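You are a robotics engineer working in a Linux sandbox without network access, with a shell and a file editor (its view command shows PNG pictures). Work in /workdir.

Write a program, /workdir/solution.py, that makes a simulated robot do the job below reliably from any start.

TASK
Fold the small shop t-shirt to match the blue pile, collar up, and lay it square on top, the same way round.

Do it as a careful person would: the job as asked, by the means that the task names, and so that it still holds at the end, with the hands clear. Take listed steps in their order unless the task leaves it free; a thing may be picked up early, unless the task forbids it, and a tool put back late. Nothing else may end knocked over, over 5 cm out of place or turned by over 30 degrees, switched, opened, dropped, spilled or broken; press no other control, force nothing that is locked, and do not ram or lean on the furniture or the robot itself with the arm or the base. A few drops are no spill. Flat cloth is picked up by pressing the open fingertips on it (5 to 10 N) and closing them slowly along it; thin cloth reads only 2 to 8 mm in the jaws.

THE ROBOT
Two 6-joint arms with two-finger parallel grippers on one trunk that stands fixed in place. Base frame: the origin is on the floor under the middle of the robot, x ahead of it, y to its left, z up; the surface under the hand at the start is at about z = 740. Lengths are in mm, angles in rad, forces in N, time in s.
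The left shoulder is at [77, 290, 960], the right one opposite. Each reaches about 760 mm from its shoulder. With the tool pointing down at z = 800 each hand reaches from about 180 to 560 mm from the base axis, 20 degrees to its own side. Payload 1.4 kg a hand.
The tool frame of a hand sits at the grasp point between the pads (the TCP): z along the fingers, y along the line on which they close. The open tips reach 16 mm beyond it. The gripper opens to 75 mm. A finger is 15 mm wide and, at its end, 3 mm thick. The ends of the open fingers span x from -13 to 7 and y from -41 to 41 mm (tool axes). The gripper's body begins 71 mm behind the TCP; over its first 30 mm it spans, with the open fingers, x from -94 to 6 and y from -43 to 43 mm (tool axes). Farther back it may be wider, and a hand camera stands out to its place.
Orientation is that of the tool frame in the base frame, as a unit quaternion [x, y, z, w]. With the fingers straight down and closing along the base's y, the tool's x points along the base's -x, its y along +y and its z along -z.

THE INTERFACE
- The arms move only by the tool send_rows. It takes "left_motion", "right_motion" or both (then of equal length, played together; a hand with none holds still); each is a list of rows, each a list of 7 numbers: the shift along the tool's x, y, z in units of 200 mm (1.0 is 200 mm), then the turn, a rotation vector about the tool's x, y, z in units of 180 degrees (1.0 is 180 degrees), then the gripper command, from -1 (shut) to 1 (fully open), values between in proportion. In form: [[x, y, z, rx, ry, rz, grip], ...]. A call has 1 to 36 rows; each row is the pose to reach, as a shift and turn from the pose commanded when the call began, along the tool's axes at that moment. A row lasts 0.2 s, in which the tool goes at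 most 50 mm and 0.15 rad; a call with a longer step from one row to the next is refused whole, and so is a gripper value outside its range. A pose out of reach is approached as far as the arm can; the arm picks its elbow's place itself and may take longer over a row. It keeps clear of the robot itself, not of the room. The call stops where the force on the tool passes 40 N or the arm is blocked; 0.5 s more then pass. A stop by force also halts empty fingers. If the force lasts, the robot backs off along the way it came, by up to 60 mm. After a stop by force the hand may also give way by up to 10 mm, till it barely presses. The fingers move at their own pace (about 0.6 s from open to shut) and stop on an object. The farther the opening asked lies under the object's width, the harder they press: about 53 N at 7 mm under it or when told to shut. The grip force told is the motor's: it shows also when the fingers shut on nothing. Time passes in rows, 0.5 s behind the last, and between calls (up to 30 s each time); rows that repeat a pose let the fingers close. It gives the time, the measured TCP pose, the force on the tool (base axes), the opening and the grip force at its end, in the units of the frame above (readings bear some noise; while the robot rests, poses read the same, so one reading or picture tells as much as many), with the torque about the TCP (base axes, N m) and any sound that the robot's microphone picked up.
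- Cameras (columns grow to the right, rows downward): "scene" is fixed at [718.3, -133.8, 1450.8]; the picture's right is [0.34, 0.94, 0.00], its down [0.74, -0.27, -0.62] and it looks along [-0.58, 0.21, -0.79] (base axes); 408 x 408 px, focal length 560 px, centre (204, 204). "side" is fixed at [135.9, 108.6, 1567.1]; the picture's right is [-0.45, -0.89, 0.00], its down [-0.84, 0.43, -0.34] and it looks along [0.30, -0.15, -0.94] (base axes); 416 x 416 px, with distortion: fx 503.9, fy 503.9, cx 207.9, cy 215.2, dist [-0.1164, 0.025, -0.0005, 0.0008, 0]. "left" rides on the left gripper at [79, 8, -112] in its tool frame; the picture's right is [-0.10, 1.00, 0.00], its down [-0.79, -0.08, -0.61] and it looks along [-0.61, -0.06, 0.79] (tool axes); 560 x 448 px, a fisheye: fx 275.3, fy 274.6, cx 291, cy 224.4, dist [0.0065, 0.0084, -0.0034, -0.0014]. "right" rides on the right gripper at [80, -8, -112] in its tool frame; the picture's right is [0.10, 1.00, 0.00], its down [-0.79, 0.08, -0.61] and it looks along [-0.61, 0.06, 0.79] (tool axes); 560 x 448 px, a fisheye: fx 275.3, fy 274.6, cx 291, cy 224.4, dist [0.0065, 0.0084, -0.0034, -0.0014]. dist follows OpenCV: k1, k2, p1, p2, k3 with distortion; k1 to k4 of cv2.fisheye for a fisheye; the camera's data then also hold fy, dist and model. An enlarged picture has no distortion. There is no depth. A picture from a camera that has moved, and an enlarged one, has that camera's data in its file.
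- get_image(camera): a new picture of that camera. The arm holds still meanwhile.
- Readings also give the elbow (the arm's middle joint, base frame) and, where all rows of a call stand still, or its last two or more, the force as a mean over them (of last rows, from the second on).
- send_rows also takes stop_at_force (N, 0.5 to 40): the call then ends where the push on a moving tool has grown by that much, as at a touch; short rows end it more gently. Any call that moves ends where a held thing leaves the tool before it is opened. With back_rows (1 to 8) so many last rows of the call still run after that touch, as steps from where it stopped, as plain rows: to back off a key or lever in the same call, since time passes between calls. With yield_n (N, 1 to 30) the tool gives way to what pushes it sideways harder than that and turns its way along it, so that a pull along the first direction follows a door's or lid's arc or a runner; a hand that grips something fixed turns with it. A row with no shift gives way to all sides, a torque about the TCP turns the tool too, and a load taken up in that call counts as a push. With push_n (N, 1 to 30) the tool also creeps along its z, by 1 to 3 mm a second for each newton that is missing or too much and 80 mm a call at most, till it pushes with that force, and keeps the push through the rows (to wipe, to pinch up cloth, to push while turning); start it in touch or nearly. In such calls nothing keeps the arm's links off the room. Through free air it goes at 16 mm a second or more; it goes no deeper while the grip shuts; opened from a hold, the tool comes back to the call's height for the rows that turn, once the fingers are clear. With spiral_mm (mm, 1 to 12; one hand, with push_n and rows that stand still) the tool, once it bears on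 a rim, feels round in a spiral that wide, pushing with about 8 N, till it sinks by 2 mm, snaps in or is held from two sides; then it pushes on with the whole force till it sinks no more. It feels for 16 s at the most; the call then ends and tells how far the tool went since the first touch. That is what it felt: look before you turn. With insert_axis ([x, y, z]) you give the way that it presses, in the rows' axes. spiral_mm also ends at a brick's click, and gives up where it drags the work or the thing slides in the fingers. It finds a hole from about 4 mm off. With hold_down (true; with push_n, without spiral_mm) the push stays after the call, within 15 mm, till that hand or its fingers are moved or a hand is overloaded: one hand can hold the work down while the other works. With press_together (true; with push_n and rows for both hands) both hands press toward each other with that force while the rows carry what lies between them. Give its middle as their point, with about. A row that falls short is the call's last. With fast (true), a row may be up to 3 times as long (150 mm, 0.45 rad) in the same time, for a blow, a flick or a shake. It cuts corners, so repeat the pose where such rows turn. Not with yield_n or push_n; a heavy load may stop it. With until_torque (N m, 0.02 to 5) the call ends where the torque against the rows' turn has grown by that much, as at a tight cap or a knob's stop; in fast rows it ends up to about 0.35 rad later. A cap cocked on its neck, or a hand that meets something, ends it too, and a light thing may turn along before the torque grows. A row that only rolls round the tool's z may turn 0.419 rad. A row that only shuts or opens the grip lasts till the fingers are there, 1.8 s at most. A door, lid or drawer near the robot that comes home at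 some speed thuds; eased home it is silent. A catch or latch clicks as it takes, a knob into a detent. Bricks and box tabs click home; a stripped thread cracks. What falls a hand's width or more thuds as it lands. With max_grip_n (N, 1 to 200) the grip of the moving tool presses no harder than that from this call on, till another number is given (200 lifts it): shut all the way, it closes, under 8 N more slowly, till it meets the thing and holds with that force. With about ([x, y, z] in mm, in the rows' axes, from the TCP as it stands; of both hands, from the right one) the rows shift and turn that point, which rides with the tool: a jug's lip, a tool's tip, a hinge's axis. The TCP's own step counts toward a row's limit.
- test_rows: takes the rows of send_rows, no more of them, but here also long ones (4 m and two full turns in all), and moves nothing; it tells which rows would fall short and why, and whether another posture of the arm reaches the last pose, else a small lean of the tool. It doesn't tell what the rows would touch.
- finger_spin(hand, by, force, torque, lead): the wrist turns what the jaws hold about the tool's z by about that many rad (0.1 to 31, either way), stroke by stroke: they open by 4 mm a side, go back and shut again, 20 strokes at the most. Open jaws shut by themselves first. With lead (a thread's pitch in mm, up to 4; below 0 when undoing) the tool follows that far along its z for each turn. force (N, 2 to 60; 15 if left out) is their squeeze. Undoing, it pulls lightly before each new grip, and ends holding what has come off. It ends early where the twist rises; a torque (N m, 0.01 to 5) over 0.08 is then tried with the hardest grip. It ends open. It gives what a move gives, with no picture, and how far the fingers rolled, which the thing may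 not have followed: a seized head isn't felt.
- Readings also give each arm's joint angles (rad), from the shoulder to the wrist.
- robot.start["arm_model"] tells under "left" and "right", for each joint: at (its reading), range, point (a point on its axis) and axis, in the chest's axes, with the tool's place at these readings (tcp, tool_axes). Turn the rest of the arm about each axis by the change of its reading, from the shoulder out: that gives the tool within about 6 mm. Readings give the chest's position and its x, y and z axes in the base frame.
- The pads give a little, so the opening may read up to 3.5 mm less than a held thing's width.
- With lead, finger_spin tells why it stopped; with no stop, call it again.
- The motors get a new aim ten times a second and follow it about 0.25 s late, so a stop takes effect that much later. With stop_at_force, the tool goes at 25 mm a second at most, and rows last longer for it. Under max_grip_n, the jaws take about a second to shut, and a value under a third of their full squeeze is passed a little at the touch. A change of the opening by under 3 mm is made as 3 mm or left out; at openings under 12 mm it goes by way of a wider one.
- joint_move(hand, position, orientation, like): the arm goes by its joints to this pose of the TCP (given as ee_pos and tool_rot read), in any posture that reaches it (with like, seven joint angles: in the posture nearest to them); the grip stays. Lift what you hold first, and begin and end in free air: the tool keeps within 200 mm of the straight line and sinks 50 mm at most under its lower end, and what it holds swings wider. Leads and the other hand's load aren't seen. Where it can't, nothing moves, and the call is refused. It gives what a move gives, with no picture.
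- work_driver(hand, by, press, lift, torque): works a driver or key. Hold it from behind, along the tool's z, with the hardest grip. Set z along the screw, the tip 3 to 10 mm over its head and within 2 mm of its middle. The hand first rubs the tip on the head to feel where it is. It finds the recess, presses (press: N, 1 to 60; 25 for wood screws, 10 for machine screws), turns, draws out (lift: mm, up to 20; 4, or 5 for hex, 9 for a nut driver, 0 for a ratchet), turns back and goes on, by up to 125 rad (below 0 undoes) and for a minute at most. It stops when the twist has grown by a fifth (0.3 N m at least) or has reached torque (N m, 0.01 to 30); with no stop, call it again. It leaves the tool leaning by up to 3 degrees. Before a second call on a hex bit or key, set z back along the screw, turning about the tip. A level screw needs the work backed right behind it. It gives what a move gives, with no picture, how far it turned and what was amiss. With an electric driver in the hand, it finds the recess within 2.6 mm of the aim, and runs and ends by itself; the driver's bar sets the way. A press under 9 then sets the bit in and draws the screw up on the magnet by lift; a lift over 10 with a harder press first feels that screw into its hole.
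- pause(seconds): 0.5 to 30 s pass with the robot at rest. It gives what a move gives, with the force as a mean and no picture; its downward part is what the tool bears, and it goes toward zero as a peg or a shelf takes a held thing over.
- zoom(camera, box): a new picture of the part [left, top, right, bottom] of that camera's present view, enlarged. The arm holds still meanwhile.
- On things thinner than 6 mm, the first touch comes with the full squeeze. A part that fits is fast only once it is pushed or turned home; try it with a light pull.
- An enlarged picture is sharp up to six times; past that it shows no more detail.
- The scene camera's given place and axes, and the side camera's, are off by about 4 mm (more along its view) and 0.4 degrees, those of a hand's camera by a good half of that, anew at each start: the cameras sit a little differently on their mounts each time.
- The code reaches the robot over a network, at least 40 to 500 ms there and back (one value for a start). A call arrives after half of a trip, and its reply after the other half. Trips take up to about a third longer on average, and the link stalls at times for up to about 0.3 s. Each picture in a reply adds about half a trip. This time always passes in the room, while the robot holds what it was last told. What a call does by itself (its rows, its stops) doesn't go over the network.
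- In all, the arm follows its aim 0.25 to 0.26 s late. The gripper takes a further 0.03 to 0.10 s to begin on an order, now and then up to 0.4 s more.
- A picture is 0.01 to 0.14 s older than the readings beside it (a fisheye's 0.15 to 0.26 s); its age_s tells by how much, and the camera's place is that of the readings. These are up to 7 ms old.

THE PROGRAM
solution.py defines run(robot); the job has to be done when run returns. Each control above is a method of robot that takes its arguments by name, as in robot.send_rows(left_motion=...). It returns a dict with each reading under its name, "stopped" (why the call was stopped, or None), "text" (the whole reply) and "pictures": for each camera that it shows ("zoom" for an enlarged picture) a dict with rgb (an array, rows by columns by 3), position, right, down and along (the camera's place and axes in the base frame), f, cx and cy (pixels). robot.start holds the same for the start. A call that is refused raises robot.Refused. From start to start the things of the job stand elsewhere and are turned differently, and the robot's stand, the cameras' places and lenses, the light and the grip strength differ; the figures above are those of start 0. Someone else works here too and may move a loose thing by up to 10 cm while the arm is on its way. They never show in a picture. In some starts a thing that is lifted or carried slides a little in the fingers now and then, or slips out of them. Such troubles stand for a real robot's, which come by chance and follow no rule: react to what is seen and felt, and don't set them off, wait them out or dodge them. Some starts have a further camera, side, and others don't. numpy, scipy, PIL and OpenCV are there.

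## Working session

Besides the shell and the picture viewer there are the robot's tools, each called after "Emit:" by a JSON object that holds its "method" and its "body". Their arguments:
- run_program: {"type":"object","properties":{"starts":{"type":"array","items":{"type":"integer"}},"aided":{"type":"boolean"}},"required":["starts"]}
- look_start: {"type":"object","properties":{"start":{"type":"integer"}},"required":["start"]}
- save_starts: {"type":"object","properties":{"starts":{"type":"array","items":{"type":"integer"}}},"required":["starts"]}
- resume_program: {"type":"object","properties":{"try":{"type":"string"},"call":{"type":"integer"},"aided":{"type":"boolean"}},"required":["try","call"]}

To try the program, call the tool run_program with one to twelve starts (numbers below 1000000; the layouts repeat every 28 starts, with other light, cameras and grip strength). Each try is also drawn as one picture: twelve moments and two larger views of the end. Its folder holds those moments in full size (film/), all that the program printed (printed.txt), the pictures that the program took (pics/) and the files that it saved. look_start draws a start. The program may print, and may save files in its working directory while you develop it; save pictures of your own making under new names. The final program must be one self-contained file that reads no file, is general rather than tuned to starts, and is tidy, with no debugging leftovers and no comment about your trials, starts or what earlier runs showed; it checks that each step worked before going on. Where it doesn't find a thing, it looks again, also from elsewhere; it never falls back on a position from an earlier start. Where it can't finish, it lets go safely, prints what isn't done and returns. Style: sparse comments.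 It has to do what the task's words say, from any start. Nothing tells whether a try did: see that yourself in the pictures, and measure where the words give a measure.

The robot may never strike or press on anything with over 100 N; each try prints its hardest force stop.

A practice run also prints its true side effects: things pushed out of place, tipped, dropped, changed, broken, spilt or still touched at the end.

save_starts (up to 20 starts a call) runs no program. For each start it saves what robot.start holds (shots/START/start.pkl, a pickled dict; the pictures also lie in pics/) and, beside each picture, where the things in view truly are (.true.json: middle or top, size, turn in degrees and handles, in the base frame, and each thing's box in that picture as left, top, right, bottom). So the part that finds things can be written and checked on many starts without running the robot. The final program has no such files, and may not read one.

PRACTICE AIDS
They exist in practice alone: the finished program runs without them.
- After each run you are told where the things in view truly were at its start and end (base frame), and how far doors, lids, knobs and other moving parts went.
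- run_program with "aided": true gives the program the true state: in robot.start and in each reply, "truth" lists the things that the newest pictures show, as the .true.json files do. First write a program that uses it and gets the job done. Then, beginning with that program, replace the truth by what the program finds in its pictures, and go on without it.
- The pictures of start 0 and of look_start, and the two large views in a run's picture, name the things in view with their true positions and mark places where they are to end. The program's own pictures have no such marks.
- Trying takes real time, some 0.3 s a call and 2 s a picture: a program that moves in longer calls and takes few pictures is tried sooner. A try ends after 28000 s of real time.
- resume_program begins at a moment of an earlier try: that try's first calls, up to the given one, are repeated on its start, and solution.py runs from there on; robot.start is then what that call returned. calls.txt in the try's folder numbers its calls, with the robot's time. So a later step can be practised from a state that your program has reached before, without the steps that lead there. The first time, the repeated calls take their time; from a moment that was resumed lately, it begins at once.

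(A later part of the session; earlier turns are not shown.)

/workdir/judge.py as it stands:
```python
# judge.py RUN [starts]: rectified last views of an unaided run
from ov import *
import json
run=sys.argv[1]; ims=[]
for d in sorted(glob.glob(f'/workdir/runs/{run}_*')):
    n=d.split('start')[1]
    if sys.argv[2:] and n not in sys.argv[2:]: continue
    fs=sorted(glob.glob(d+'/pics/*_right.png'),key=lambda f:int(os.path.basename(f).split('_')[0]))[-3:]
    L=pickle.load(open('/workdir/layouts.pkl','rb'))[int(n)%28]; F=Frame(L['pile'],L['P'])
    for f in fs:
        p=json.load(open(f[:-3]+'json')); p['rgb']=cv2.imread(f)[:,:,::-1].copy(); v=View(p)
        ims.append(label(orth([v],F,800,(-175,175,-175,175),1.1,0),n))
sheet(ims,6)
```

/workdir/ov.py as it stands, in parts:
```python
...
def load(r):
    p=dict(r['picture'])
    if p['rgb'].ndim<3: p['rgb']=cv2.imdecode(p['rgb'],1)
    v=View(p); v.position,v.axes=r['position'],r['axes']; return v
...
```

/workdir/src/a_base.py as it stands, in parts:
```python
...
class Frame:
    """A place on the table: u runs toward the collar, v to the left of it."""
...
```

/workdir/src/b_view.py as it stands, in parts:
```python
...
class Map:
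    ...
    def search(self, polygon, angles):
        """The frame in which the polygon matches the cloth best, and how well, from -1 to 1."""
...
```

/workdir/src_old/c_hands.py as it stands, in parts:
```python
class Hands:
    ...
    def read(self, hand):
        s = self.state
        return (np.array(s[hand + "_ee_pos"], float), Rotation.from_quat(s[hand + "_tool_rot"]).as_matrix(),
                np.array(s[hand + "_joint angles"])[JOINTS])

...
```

View /workdir/v/a.png

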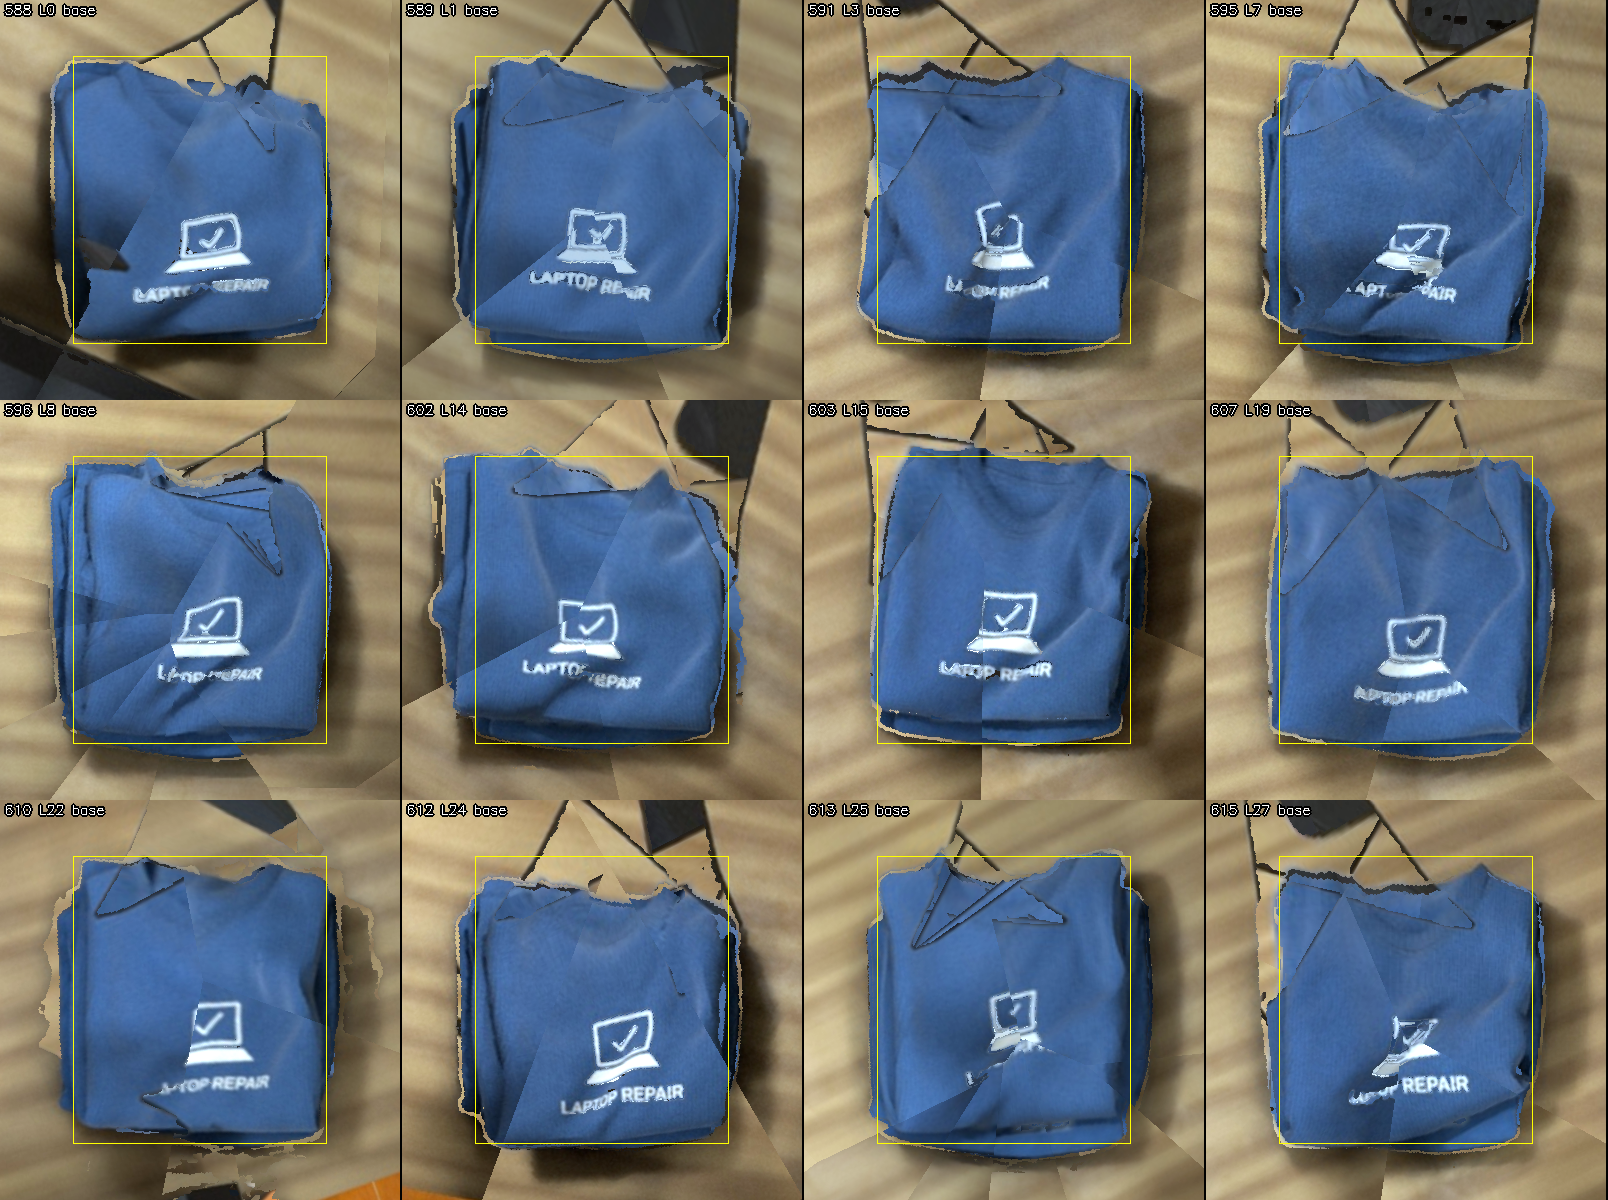

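View /workdir/v/b.png

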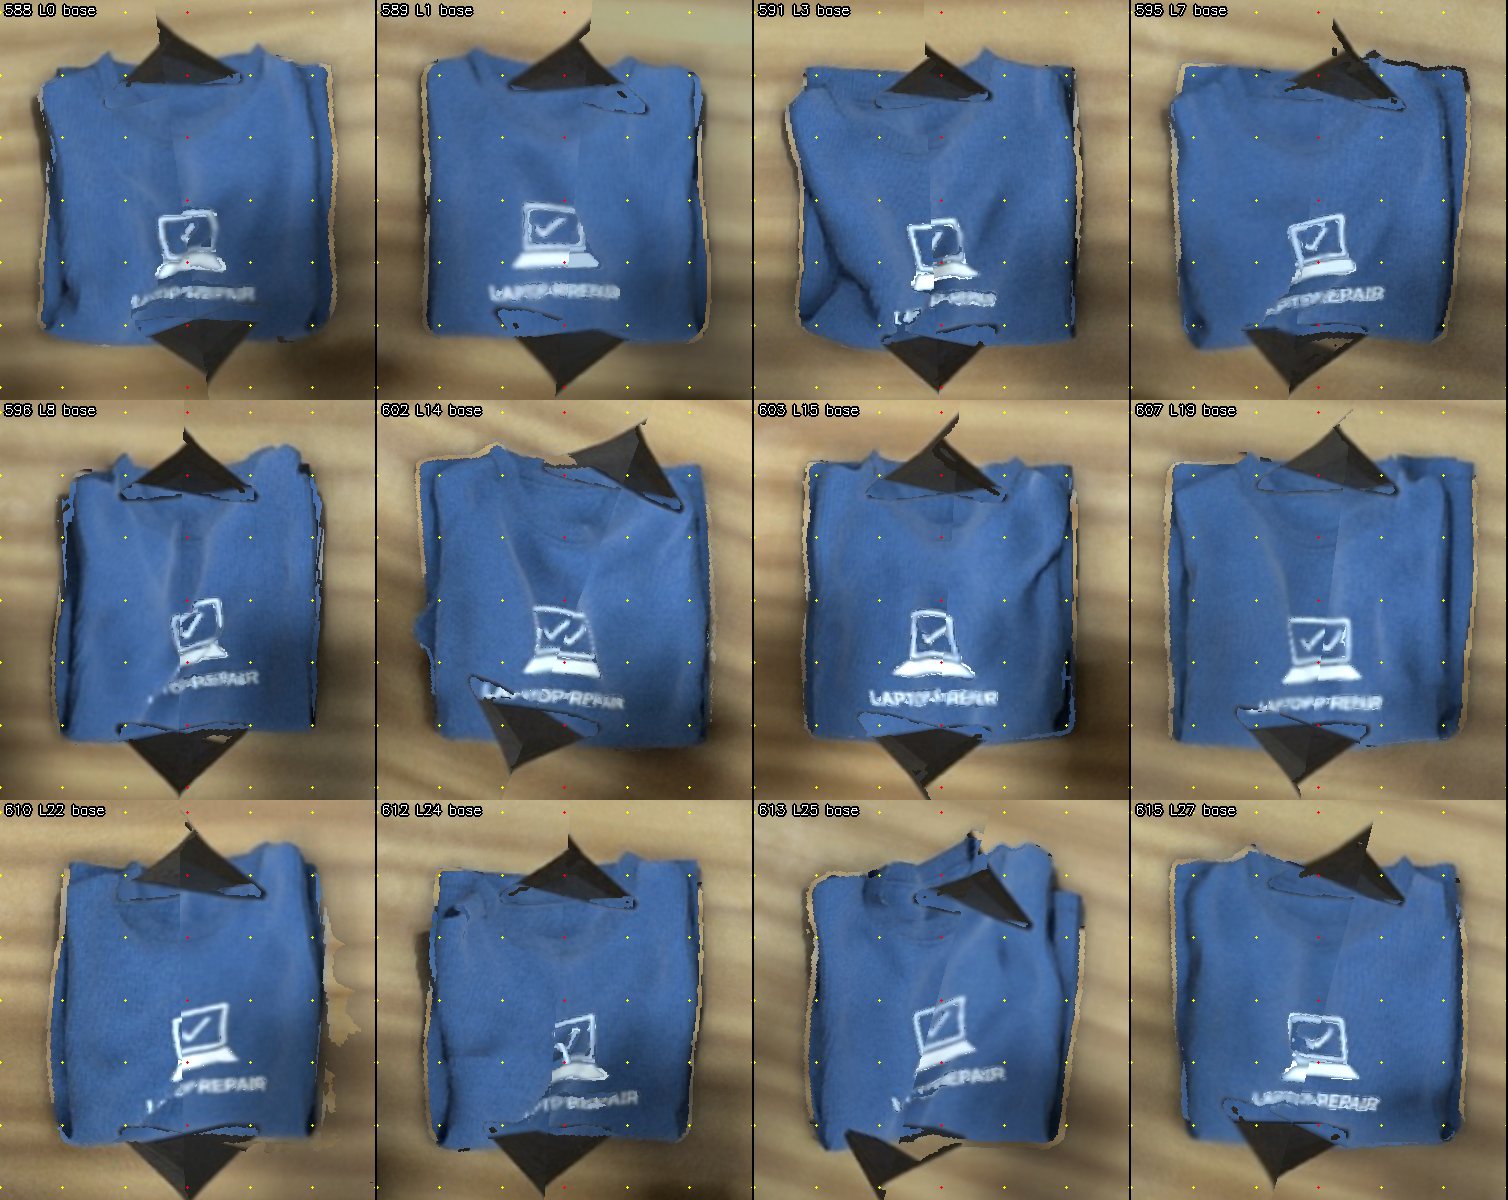

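```bash
cd /workdir && cat > piles.py <<'E'
PILES={2:((336,-332),-64),4:((469,-550),-103),5:((371,-360),-81),6:((378,-468),-93),9:((354,-467),-93),10:((410,-412),-79),11:((338,-439),-101),12:((414,-458),-87),13:((482,-500),-87),16:((440,-368),-98),17:((375,-475),-78),18:((316,-448),-77)}
E
python3 - <<'E'
s=open('/workdir/judge.py').read()
s=s.replace("L=pickle.load(open('/workdir/layouts.pkl','rb'))[int(n)%28]; F=Frame(L['pile'],L['P'])","c,y=PILES[int(n)%28]; F=Frame(c,y+90)").replace("import json","import json\nfrom piles import PILES")
open('/workdir/judge.py','w').write(s)
E
python3 judge.py 060 618 620 621 622 625 626 && cp v/t.png v/a.png && python3 judge.py 060 627 628 629 632 633 634 && cp v/t.png v/b.png && echo ok
```

```text
ok
```

View /workdir/v/a.png

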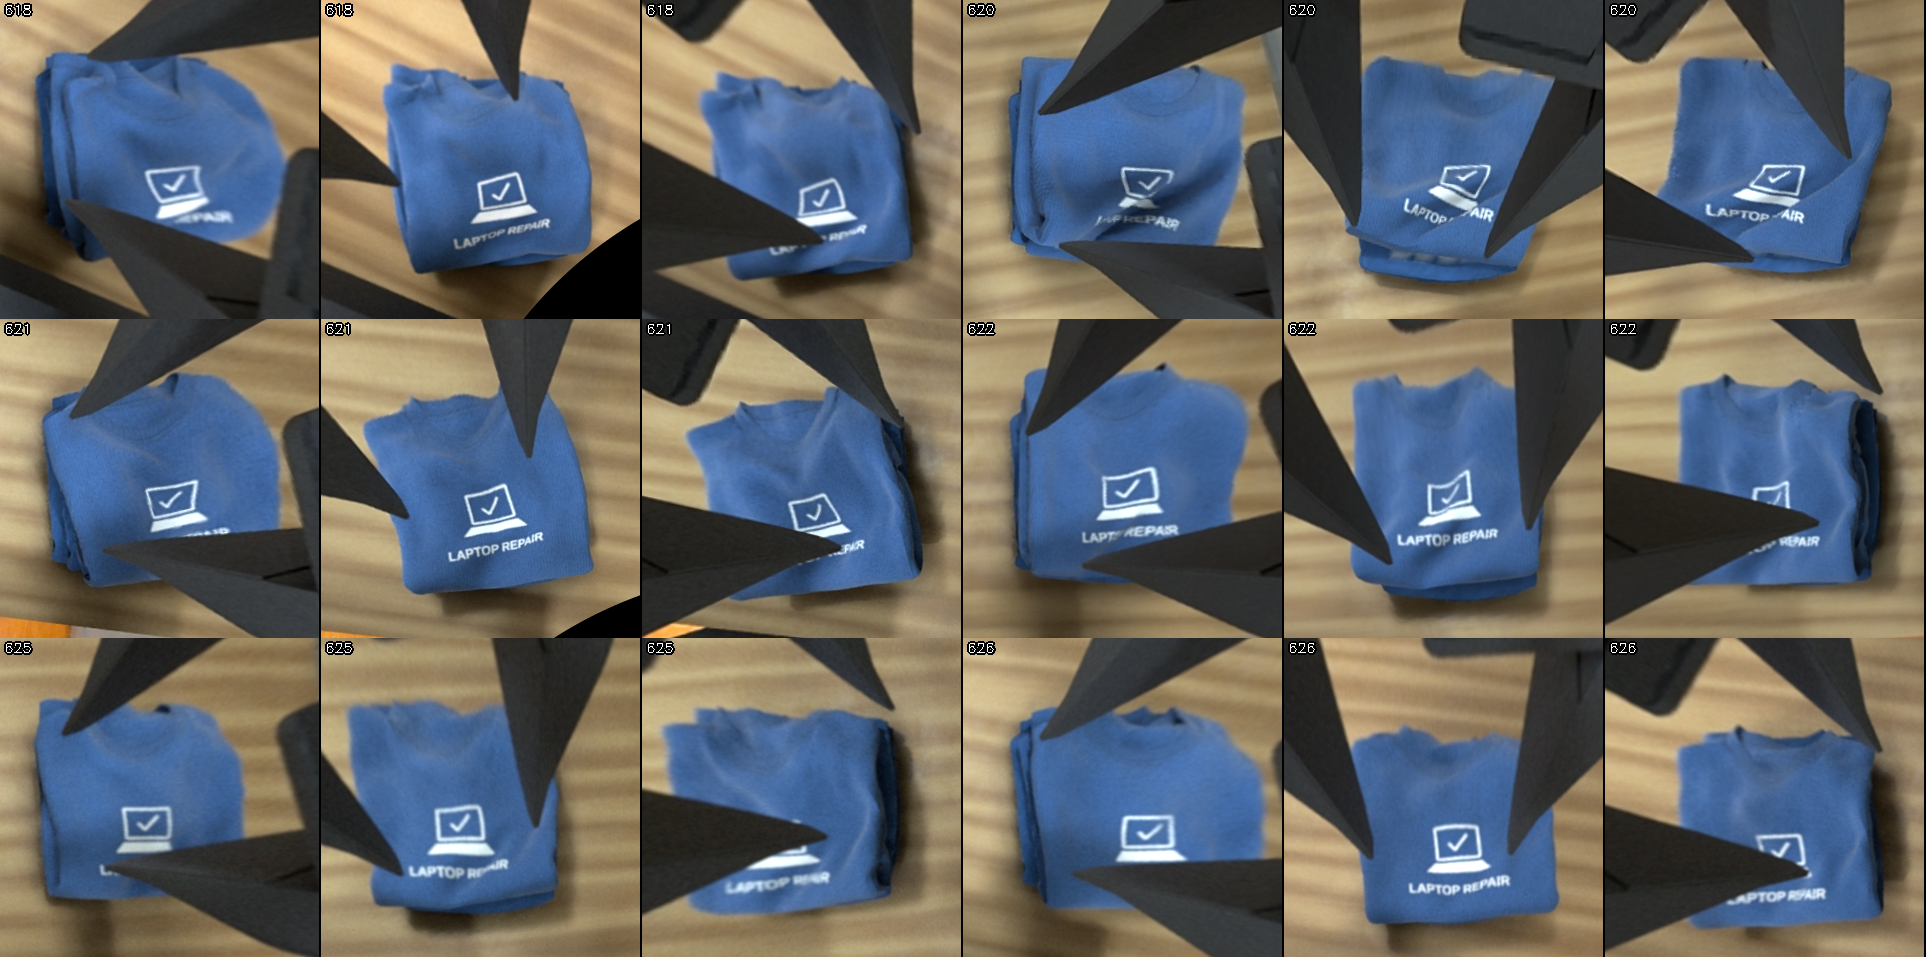

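View /workdir/v/b.png

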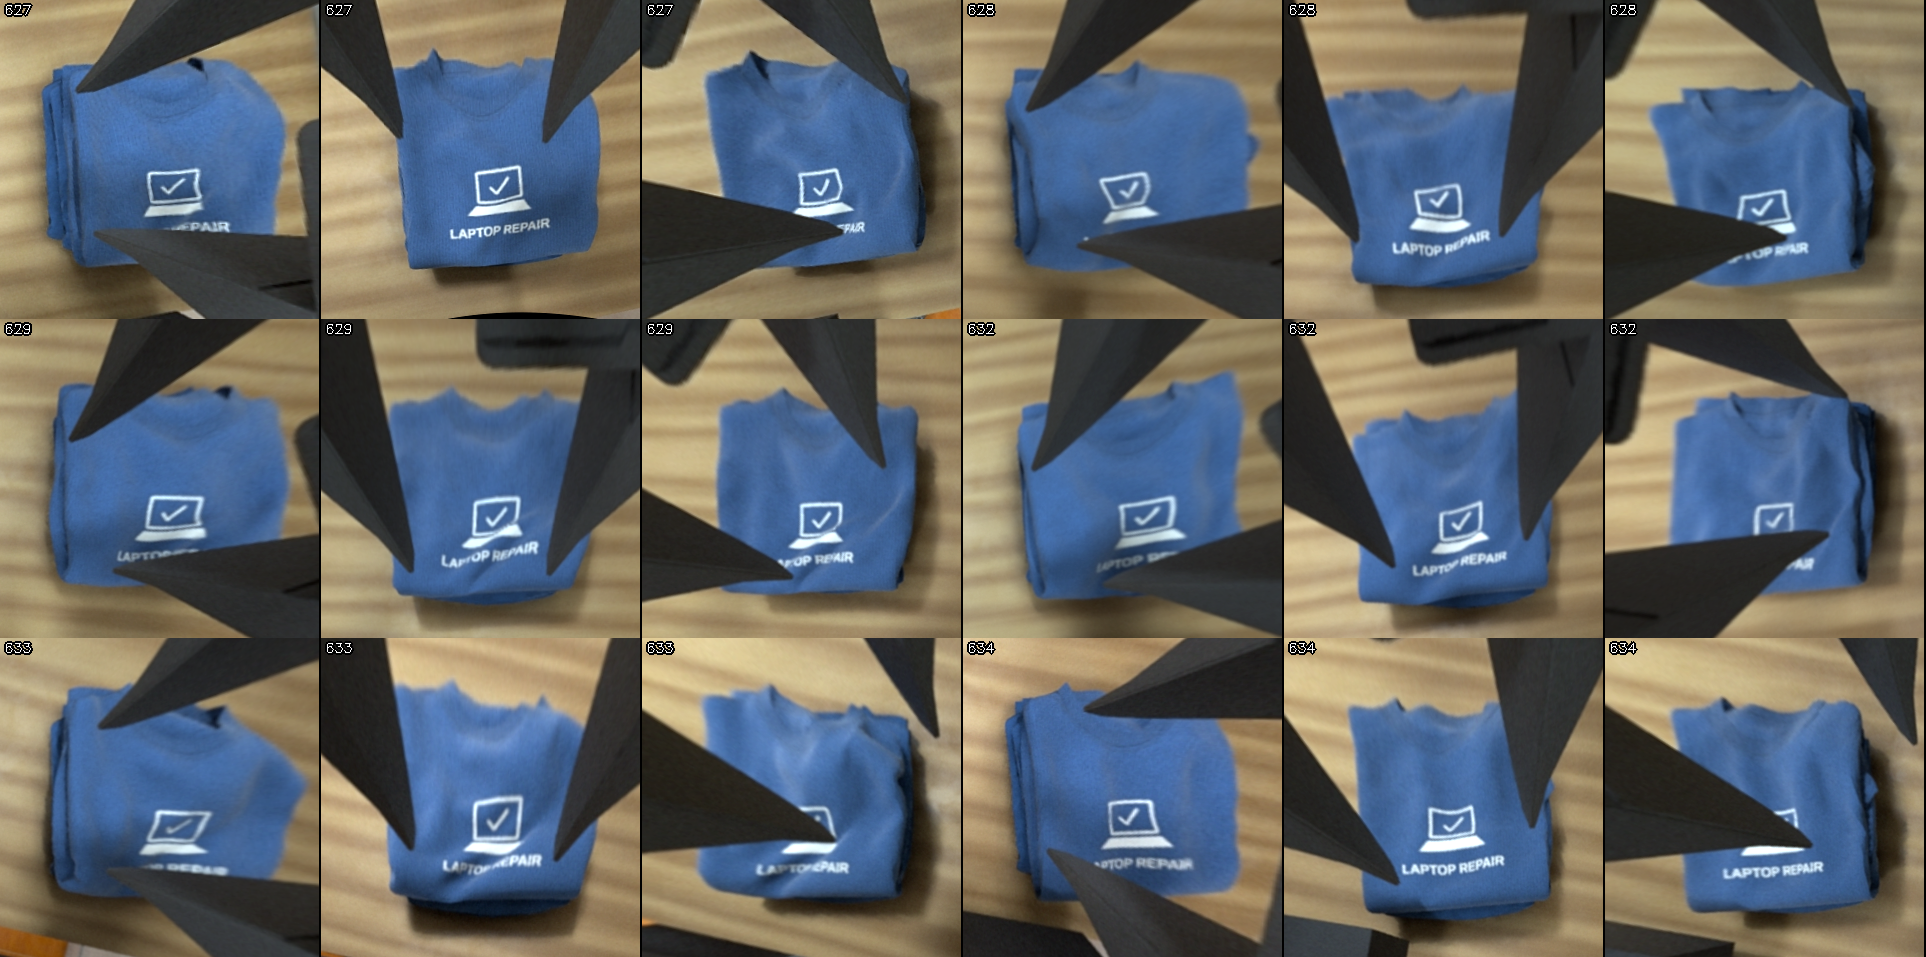

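```bash
cd /workdir && for s in 620 621; do ls runs/060_start$s/pics | grep png | tail -22 | tr '\n' ' '; echo; done; cat tile.py; sed -n 1,5p runs/060_start620/calls.txt
```

```text
225_scene.png 226_side.png 243_left.png 244_right.png 245_scene.png 246_side.png 249_right.png 251_right.png 253_right.png 257_right.png 258_left.png 259_scene.png 260_side.png 269_left.png 270_scene.png 271_side.png 285_right.png 287_right.png 289_right.png 294_right.png 297_right.png 299_right.png 
186_side.png 205_left.png 206_right.png 207_scene.png 208_side.png 225_left.png 226_right.png 227_scene.png 228_side.png 230_right.png 232_right.png 234_right.png 238_right.png 239_left.png 240_scene.png 241_side.png 252_left.png 253_scene.png 254_side.png 268_right.png 270_right.png 272_right.png 
import sys,cv2,numpy as np,glob,os
def tile(files,out,cols=3,H=400):
    ims=[]
    for f in files:
        im=cv2.imread(f) if isinstance(f,str) else f
        W=int(H*1.25); s=min(H/im.shape[0],W/im.shape[1]); im=cv2.resize(im,None,fx=s,fy=s,interpolation=cv2.INTER_AREA if s<1 else cv2.INTER_CUBIC)
        c=np.zeros((H,W,3),np.uint8); c[:im.shape[0],:im.shape[1]]=im[:H,:W]
        if isinstance(f,str): cv2.putText(c,os.path.basename(f)[:-4],(4,16),0,0.55,(0,255,255),2)
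        ims.append(c)
    while len(ims)%cols: ims.append(np.zeros_like(ims[0]))
    cv2.imwrite(out,np.vstack([np.hstack(ims[i:i+cols]) for i in range(0,len(ims),cols)]))
if __name__=='__main__':
    tile(sys.argv[3:],'/workdir/v/t.png',int(sys.argv[1]),int(sys.argv[2]))
1 0.2 s get_image
2 0.7 s get_image
3 3.6 s send_rows
4 3.9 s get_image
5 4.4 s get_image
```

```bash
cd /workdir && A=runs/060_start620/pics; B=runs/060_start621/pics; python3 tile.py 4 380 $A/245_scene.png $A/246_side.png $A/257_right.png $A/269_left.png $A/285_right.png $A/287_right.png $A/289_right.png $A/297_right.png $B/227_scene.png $B/228_side.png $B/238_right.png $B/252_left.png; tail -42 runs/060_start620/calls.txt | tr '\n' ';'
```

```text
224 392.9 s send_rows;225 393.3 s get_image;226 393.8 s get_image;227 394.2 s get_image;228 394.7 s get_image;229 396.2 s send_rows;230 397.2 s send_rows;231 398.5 s send_rows;232 399.7 s send_rows;233 400.9 s send_rows;234 402.2 s send_rows;235 403.4 s send_rows;236 405.8 s send_rows;237 406.2 s get_image;238 406.6 s get_image;239 407.1 s get_image;240 412.5 s send_rows;241 414.2 s send_rows;242 415.9 s send_rows;243 417.6 s send_rows;244 419.5 s send_rows;245 421.2 s send_rows;246 422.9 s send_rows;247 424.5 s send_rows;248 425.6 s send_rows;249 427.0 s send_rows;250 429.5 s send_rows;251 433.4 s send_rows;252 433.7 s get_image;253 438.1 s send_rows;254 438.4 s get_image;255 440.9 s send_rows;256 441.2 s get_image;257 442.8 s send_rows;258 443.8 s joint_move;259 444.9 s joint_move;260 451.1 s send_rows;261 451.4 s get_image;262 455.8 s send_rows;263 456.1 s get_image;264 459.8 s send_rows;265 460.1 s get_image;
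```

View /workdir/v/t.png

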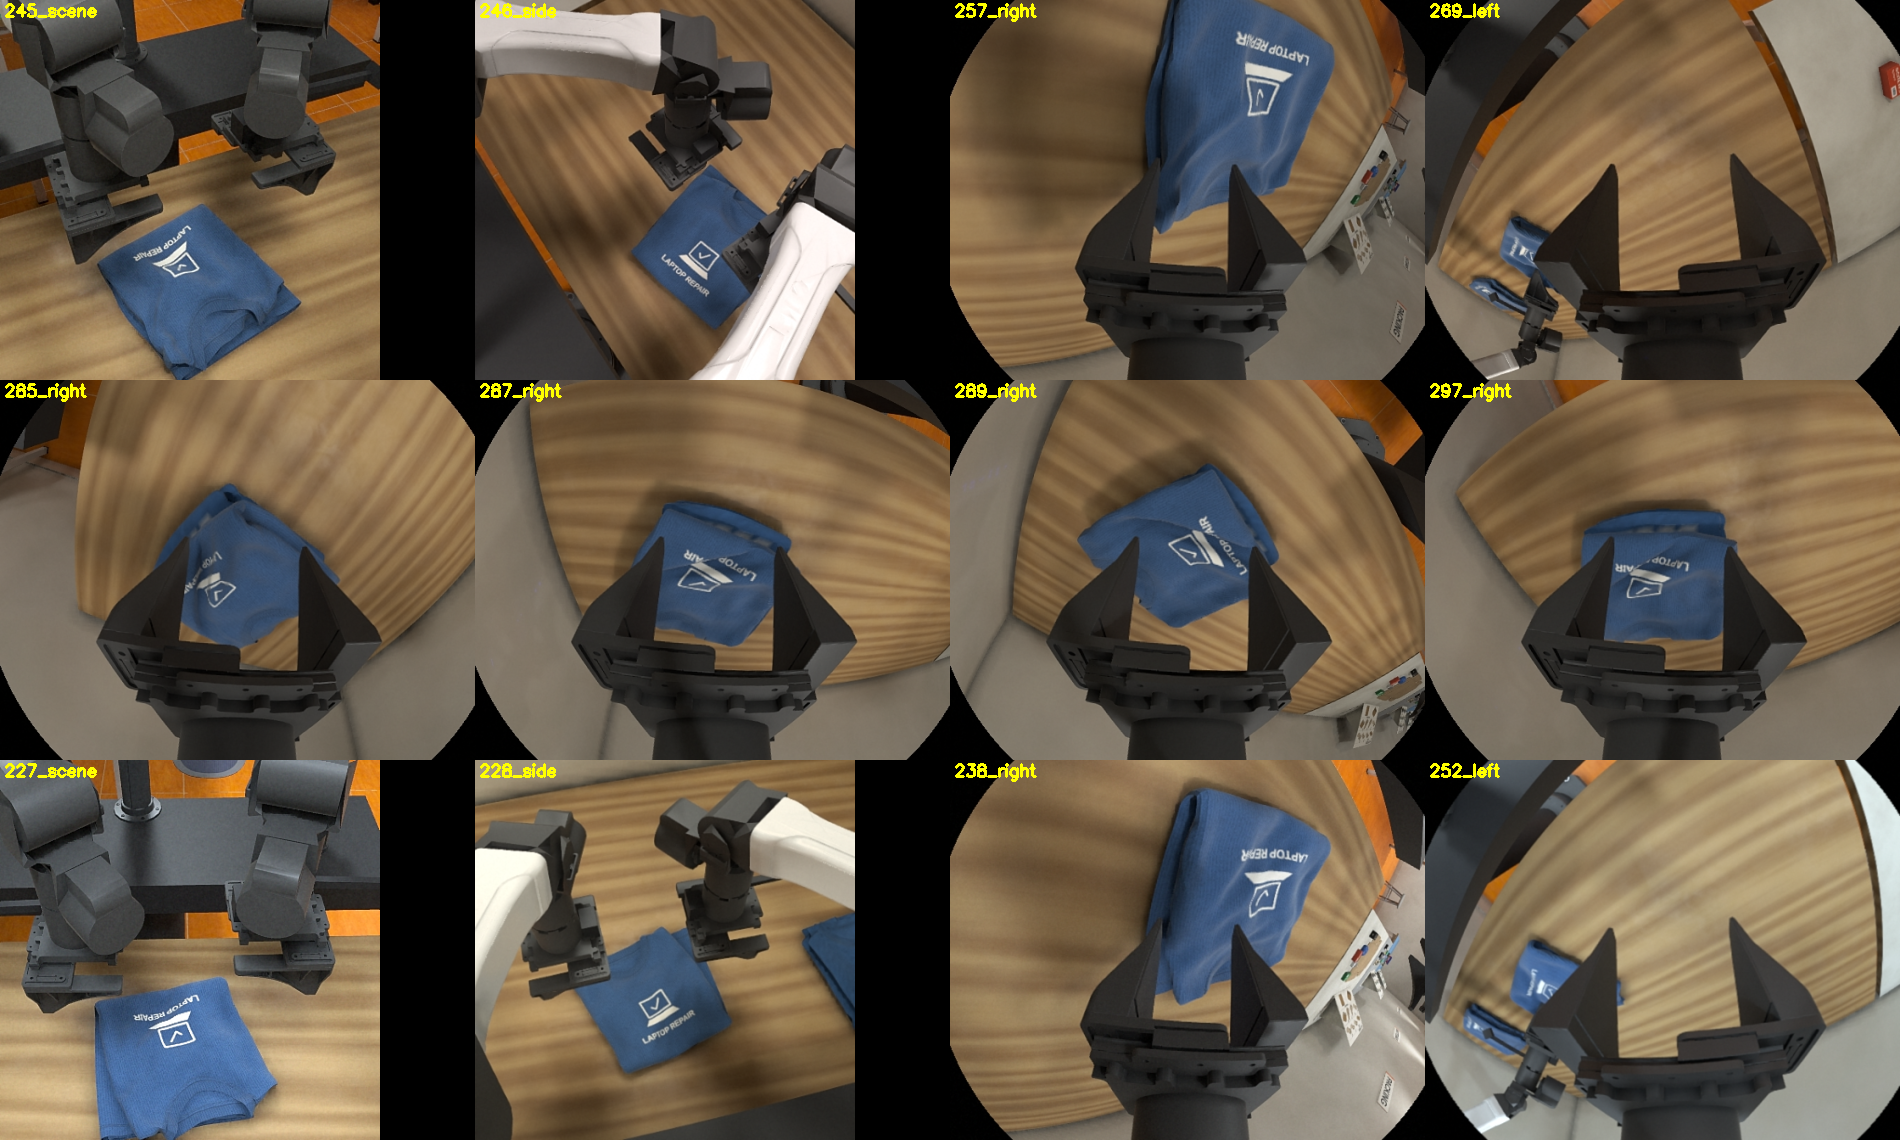

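```bash
cd /workdir && cat > tab3.py <<'E'
import re,glob,sys,numpy as np
np.set_printoptions(precision=0,suppress=True,linewidth=200)
wrap=lambda a:(a+180)%360-180
out=[]
for run in sys.argv[1:]:
  for d in sorted(glob.glob(f'runs/{run}_*')):
    t=open(d+'/log.txt').read()
    if 'FINAL' not in t: continue
    seg=t.split('== 9')[1].split('== 10')[0]
    m=re.findall(r'true \((-?\d+),(-?\d+)\)@(\S+) size (\d+)x(\d+) neck \[([^\]]*)\] hem \[([^\]]*)\]',seg)
    A=[float(x[2]) for x in m]; N=np.array([np.array(x[5].split(),float) for x in m]); Hm=np.array([np.array(x[6].split(),float) for x in m])
    rel=N[:,1]-(Hm[:,1]+Hm[:,3])/2; du=N[:,0]-(Hm[:,0]+Hm[:,2])/2
    f=re.search(r'FINAL.*off \[ *(-?\d+)\.? +(-?\d+)\.?\] turn (-?\d+).*neck \[([^\]]*)\] hem \[([^\]]*)\]',t).groups()
    n=np.array(f[3].split(),float); h=np.array(f[4].split(),float)
    g=re.findall(r'grip \[ *(-?\d+)\.? +(-?\d+)',t)[-1]
    turn=wrap(np.diff(A))
    print(d[5:8],d[-3:],'turns',turn,'neck',N[:,1],'neck-hem',rel,'| tow',g[0],n[1],n[1]-(h[1]+h[3])/2)
    out.append((np.sign(turn.sum()),N[0,1],N[-1,1]-N[0,1],rel[0],rel[-1]-rel[0],n[1]-N[-1,1],n[1]-(h[1]+h[3])/2-rel[-1]))
o=np.array(out)
np.set_printoptions(precision=1)
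for s in (1,-1): print(s,(o[:,0]==s).sum(),o[o[:,0]==s].mean(0),o[o[:,0]==s].std(0))
E
python3 tab3.py 054 058 059
```

```text
054 536 turns [-59. -62. -58.] neck [ -6.  -9. -12. -15.] neck-hem [-12. -13. -14. -16.] | tow 12 -13.0 -18.5
054 538 turns [55. 57. 55.] neck [-5. -2.  0.  4.] neck-hem [-6. -4. -2.  2.] | tow -12 -1.0 -3.0
054 541 turns [-56. -59. -54.] neck [ -2.  -4.  -5. -12.] neck-hem [ -2.  -3.  -4. -11.] | tow -25 -11.0 -17.5
054 542 turns [60. 52. 56.] neck [ 6.  7. 13. 17.] neck-hem [16. 16. 22. 26.] | tow -29 0.0 -3.0
054 543 turns [56. 57. 48.] neck [-5.  7.  7. 12.] neck-hem [-12.  -6.  -5.   4.] | tow -13 -9.0 -13.5
054 544 turns [58. 56. 50.] neck [-5. -1.  5.  7.] neck-hem [-6. -4.  0.  2.] | tow -5 -4.0 -4.5
054 545 turns [-58. -60. -55.] neck [-2. -1. -2. -6.] neck-hem [-11. -14. -13. -20.] | tow -9 -24.0 -35.0
054 548 turns [51. 53. 37. 24.] neck [ 7.  2. 19. 12. 12.] neck-hem [16. 18. 31. 24. 23.] | tow -0 -31.0 25.0
054 549 turns [60. 60. 55.] neck [-11.  -3.   1.   2.] neck-hem [-6. -2.  0.  2.] | tow -25 -10.0 -20.5
054 552 turns [52. 50. 49.] neck [ 2. -3.  0.  2.] neck-hem [ 0. 10. 10. 13.] | tow -44 4.0 1.5
054 557 turns [64. 61. 51.] neck [ 1.  4.  9. 13.] neck-hem [1. 2. 8. 6.] | tow 25 -9.0 -13.5
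054 559 turns [-57. -43. -16. -21. -27.] neck [ 23.  14. -45. -75. -56. -38.] neck-hem [ 44.  44. -20. -71. -64. -54.] | tow 24 -30.0 -16.0
058 560 turns [60. 55. 53.] neck [-12. -14.  -6.  -2.] neck-hem [-11. -13.  -8.  -6.] | tow -58 -30.0 -38.0
058 562 turns [58. 52. 51.] neck [ 2.  0. 12. 12.] neck-hem [ 2. -1. 10.  9.] | tow -58 -2.0 -2.5
058 563 turns [62. 60. 60.] neck [-5. 10. 19. 17.] neck-hem [-4. 11. 16. 18.] | tow 19 0.0 11.5
058 565 turns [57. 61. 57.] neck [-6. 12. 15. 18.] neck-hem [-11.   6.  10.  11.] | tow -33 -5.0 -17.0
058 576 turns [60. 54. 53.] neck [-1. -1.  4.  5.] neck-hem [-8. -8. -2. -2.] | tow 3 -7.0 -21.0
058 578 turns [-62. -62. -53.] neck [ -6. -11. -13. -17.] neck-hem [-2. -6. -8. -9.] | tow -44 -8.0 -9.0
058 579 turns [-58. -63. -55.] neck [ -4. -16. -16. -20.] neck-hem [-10. -20. -19. -24.] | tow 18 -20.0 -31.5
058 581 turns [56. 47. 48.] neck [9. 9. 6. 6.] neck-hem [ 2.  1. -2. -3.] | tow -26 -16.0 -31.5
058 582 turns [50. 46. 51.] neck [-7. -8. -0. -0.] neck-hem [-6. -9. -0. -1.] | tow -6 -24.0 -24.5
058 583 turns [61. 54. 51.] neck [-16. -13.  -6.  -2.] neck-hem [-17. -17.  -9.  -8.] | tow -34 -7.0 -15.5
058 586 turns [56. 49. 49.] neck [-6. -7.  6. 10.] neck-hem [-14. -16.  -8.  -4.] | tow 10 -4.0 -10.0
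058 587 turns [60. 60. 58.] neck [ 0. 14. 18. 17.] neck-hem [ 7. 28. 32. 30.] | tow 24 6.0 22.5
059 588 turns [55. 51. 54.] neck [1. 1. 6. 2.] neck-hem [ 0. -0.  4. 10.] | tow -37 -4.0 2.0
059 589 turns [-59. -63. -57.] neck [17. 15. 12.  7.] neck-hem [18. 18. 15. 11.] | tow -23 9.0 12.5
059 591 turns [57. 60. 60.] neck [14. 19. 18. 22.] neck-hem [18. 21. 20. 24.] | tow 27 15.0 21.5
059 595 turns [62. 58. 57.] neck [14. 12. 17. 19.] neck-hem [14. 12. 17. 19.] | tow -1 -6.0 0.5
059 596 turns [58. 47. 54.] neck [-9. -7.  1. -6.] neck-hem [-12. -10.  -5.  -4.] | tow -8 -20.0 -17.0
059 602 turns [-56. -56. -48.] neck [ 1.  1. -0. -9.] neck-hem [ 3.  2.  2. -7.] | tow -40 -13.0 -28.5
059 603 turns [-59. -54. -60.] neck [ 4.  3. -7. -6.] neck-hem [ 6.  6. -1.  0.] | tow -2 -8.0 -2.5
059 607 turns [-61. -62. -60.] neck [10.  3. -2. -2.] neck-hem [15. 10.  6.  6.] | tow 24 -13.0 2.5
059 610 turns [52. 45. 51.] neck [-8. -5. -2. -0.] neck-hem [-19. -18. -12. -12.] | tow -16 -6.0 -18.5
059 612 turns [61. 53. 56.] neck [ 1. -0.  7.  7.] neck-hem [ 1. -0.  6.  4.] | tow -22 -7.0 -17.5
059 613 turns [59. 53. 61.] neck [-15.  -8.  -2.  -1.] neck-hem [-6.  2. 11. 12.] | tow 20 -4.0 8.0
059 615 turns [-58. -56. -56.] neck [  6.  -5. -10. -11.] neck-hem [  6.  -4.  -8. -10.] | tow 22 -14.0 -15.0
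1 25 [  1.   -2.2   9.9  -2.4   9.5 -15.  -14.3] [ 0.   7.9  6.4 10.2  6.3  9.5  9.5]
-1 11 [ -1.    3.7 -15.5   5.1 -17.1  -1.5  -2.4] [ 0.   9.1 14.8 15.6 25.8  7.4 14.3]
```

```bash
cd /workdir && for d in runs/059_* runs/058_*; do echo "${d##*t} $(grep -h '  grip' $d/log.txt | tail -1 | cut -c3-19) $(grep -h -o 'hem \[[^]]*\]' $d/log.txt | sed -n '1p;4p;$p' | tr -s ' ' | tr -d '.' | tr '\n' ' ') $(grep -h FINAL $d/log.txt | grep -o 'pile [^ ]*')"; done; sed -n '/== 11/,$p' runs/059_start595/log.txt
```

```text
588 grip [-37. -65.]  hem [100 33 92 -32] hem [109 28 99 -43] hem [108 36 83 -48]  pile (320,-364)@24.0
589 grip [-23. -72.]  hem [102 20 102 -23] hem [106 19 101 -27] hem [105 27 96 -34]  pile (424,-450)@20.0
591 grip [ 27. -65.]  hem [106 24 102 -32] hem [104 27 103 -32] hem [100 28 109 -41]  pile (462,-398)@-24.0
595 grip [ -1. -72.]  hem [115 44 114 -44] hem [109 44 113 -44] hem [114 43 96 -56]  pile (553,-400)@8.0
596 grip [ -8. -60.]  hem [93 9 94 -3] hem [ 88 5 95 -10] hem [ 92 19 79 -25]  pile (442,-535)@2.0
602 grip [-40. -63.]  hem [113 40 106 -44] hem [113 42 106 -46] hem [118 49 79 -18]  pile (424,-470)@29.0
603 grip [ -2. -70.]  hem [100 25 107 -30] hem [101 24 106 -37] hem [107 36 112 -47]  pile (416,-401)@-24.0
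607 grip [ 24. -66.]  hem [104 54 114 -64] hem [106 52 116 -69] hem [112 48 120 -79]  pile (534,-435)@-18.0
610 grip [-16. -62.]  hem [105 27 100 -5] hem [99 29 99 -6] hem [110 35 93 -10]  pile (314,-455)@-19.0
612 grip [-22. -61.]  hem [107 21 112 -21] hem [100 23 113 -18] hem [108 22 67 -1]  pile (373,-378)@9.0
613 grip [ 20. -62.]  hem [100 15 98 -32] hem [ 94 14 99 -39] hem [ 96 23 100 -47]  pile (496,-420)@-28.0
615 grip [ 22. -65.]  hem [109 45 110 -44] hem [112 45 110 -47] hem [103 54 105 -52]  pile (510,-421)@-25.0
560 grip [-58. -67.]  hem [107 23 101 -25] hem [104 30 102 -22] hem [122 37 92 -21]  pile (320,-365)@24.0
562 grip [-58. -68.]  hem [ 97 22 98 -23] hem [ 88 24 93 -18] hem [105 31 86 -30]  pile (336,-332)@26.0
563 grip [ 19. -65.]  hem [112 40 108 -43] hem [111 42 109 -43] hem [110 40 105 -63]  pile (462,-398)@-24.0
565 grip [-33. -70.]  hem [109 36 111 -26] hem [101 36 112 -22] hem [118 35 75 -11]  pile (370,-362)@9.0
576 grip [  3. -68.]  hem [116 60 113 -45] hem [110 54 112 -41] hem [120 66 87 -38]  pile (440,-367)@-8.0
578 grip [-44. -68.]  hem [102 33 115 -40] hem [102 33 107 -49] hem [109 41 107 -39]  pile (316,-453)@15.0
579 grip [ 18. -72.]  hem [114 64 114 -53] hem [116 63 112 -56] hem [115 74 87 -51]  pile (532,-442)@-19.0
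581 grip [-26. -62.]  hem [105 52 113 -38] hem [101 51 115 -33] hem [116 52 87 -21]  pile (332,-329)@6.0
582 grip [ -6. -67.]  hem [ 99 37 103 -40] hem [ 91 43 106 -41] hem [ 95 58 98 -57]  pile (313,-458)@-19.0
583 grip [-34. -59.]  hem [106 26 105 -24] hem [103 34 107 -22] hem [115 40 90 -23]  pile (336,-504)@16.0
586 grip [ 10. -62.]  hem [103 29 98 -12] hem [107 35 101 -8] hem [114 39 103 -27]  pile (371,-594)@-17.0
587 grip [ 24. -77.]  hem [106 27 111 -41] hem [104 22 114 -48] hem [ 92 31 102 -64]  pile (510,-421)@-25.0
== 11 lay the shirt on the pile
  agree 0.88
  refit pic73 (-30, -100) [415. -82.] -> [3. 3.] -3.4 [227. 215.]
  reach 110
  settle #232 t=346/1505 r tip=[452. -74. 766.] err=[ 1. -2.  1.] cmd=[ -7.   3. -11.] rerr=[-0. -0. -0.] F=[ 0. -0.  2.] w=46.8
  press  #234 t=348/1508 r tip=[453. -72. 753.] err=[  2.  -0. -13.] cmd=[ -8.   2. -12.] rerr=[-0. -1. -0.] F=[-0. -2.  4.] w=46.8
  close  #239 t=354/1553 r tip=[444. -48. 748.] err=[ -6.  24. -18.] cmd=[ -1.   1. -14.] rerr=[ 1.  1. -1.] F=[-5. -2.  4.] w=7.4
  reach 110
  grip [ -1. -72.] size [227.  215.1] before true (434,19)@6.2 size 221x205 neck [107.  18.] hem [112.  45. 114. -44.] z 751 top 777
  carry #243 t=358/1594 r tip=[ 504. -229.  871.] err=[1. 5. 6.] cmd=[-1. -5. -6.] rerr=[ 1. -1. -1.] F=[-10.   0.  -2.] w=7.4
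  creep [1. 1. 0.] 
  creep [ -7.   1. -10.] 
  creep [-3.  1.  3.] 
  creep [ 4. -2. 16.] 
  creep [-1.  1. -9.] 
  creep [-3.  4. -4.] 
  creep [ 1. -1.  8.] 
  settle #251 t=369/1695 r tip=[ 556. -481.  802.] err=[ 2. -2.  2.] cmd=[  1. -11.  -9.] rerr=[-0. -1. -0.] F=[-9.  4. -0.] w=7.0
  strain 6.2 [ 561. -531.  802.] q [-25.  65.  40.  55.  82. -30.]
  strain 12.0 [ 561. -531.  892.] q [-25.  55.  40.  60.  82. -30.]
-- 11 call 253 t=373/1719 pics 79 shirt (48,-41)@7.3 packet (439,24)@364.6 pile (538,-404)@5.7
== 12 see that it lies square
  reach 114
  reach 107
  reach None
  reach 97
  print [-38.7  -6.9]
-- 12 call 259 t=384/1729 pics 82 shirt (48,-41)@7.3 packet (439,24)@364.6 pile (538,-404)@5.7
   FINAL pile (553,-400)@8.0 off [2. 3.] turn -6 u -115..129 v -113..109 true (554,-397)@1.7 size 215x202 neck [101.  -6.] hem [114.  43.  96. -56.] z 795 top 823
```

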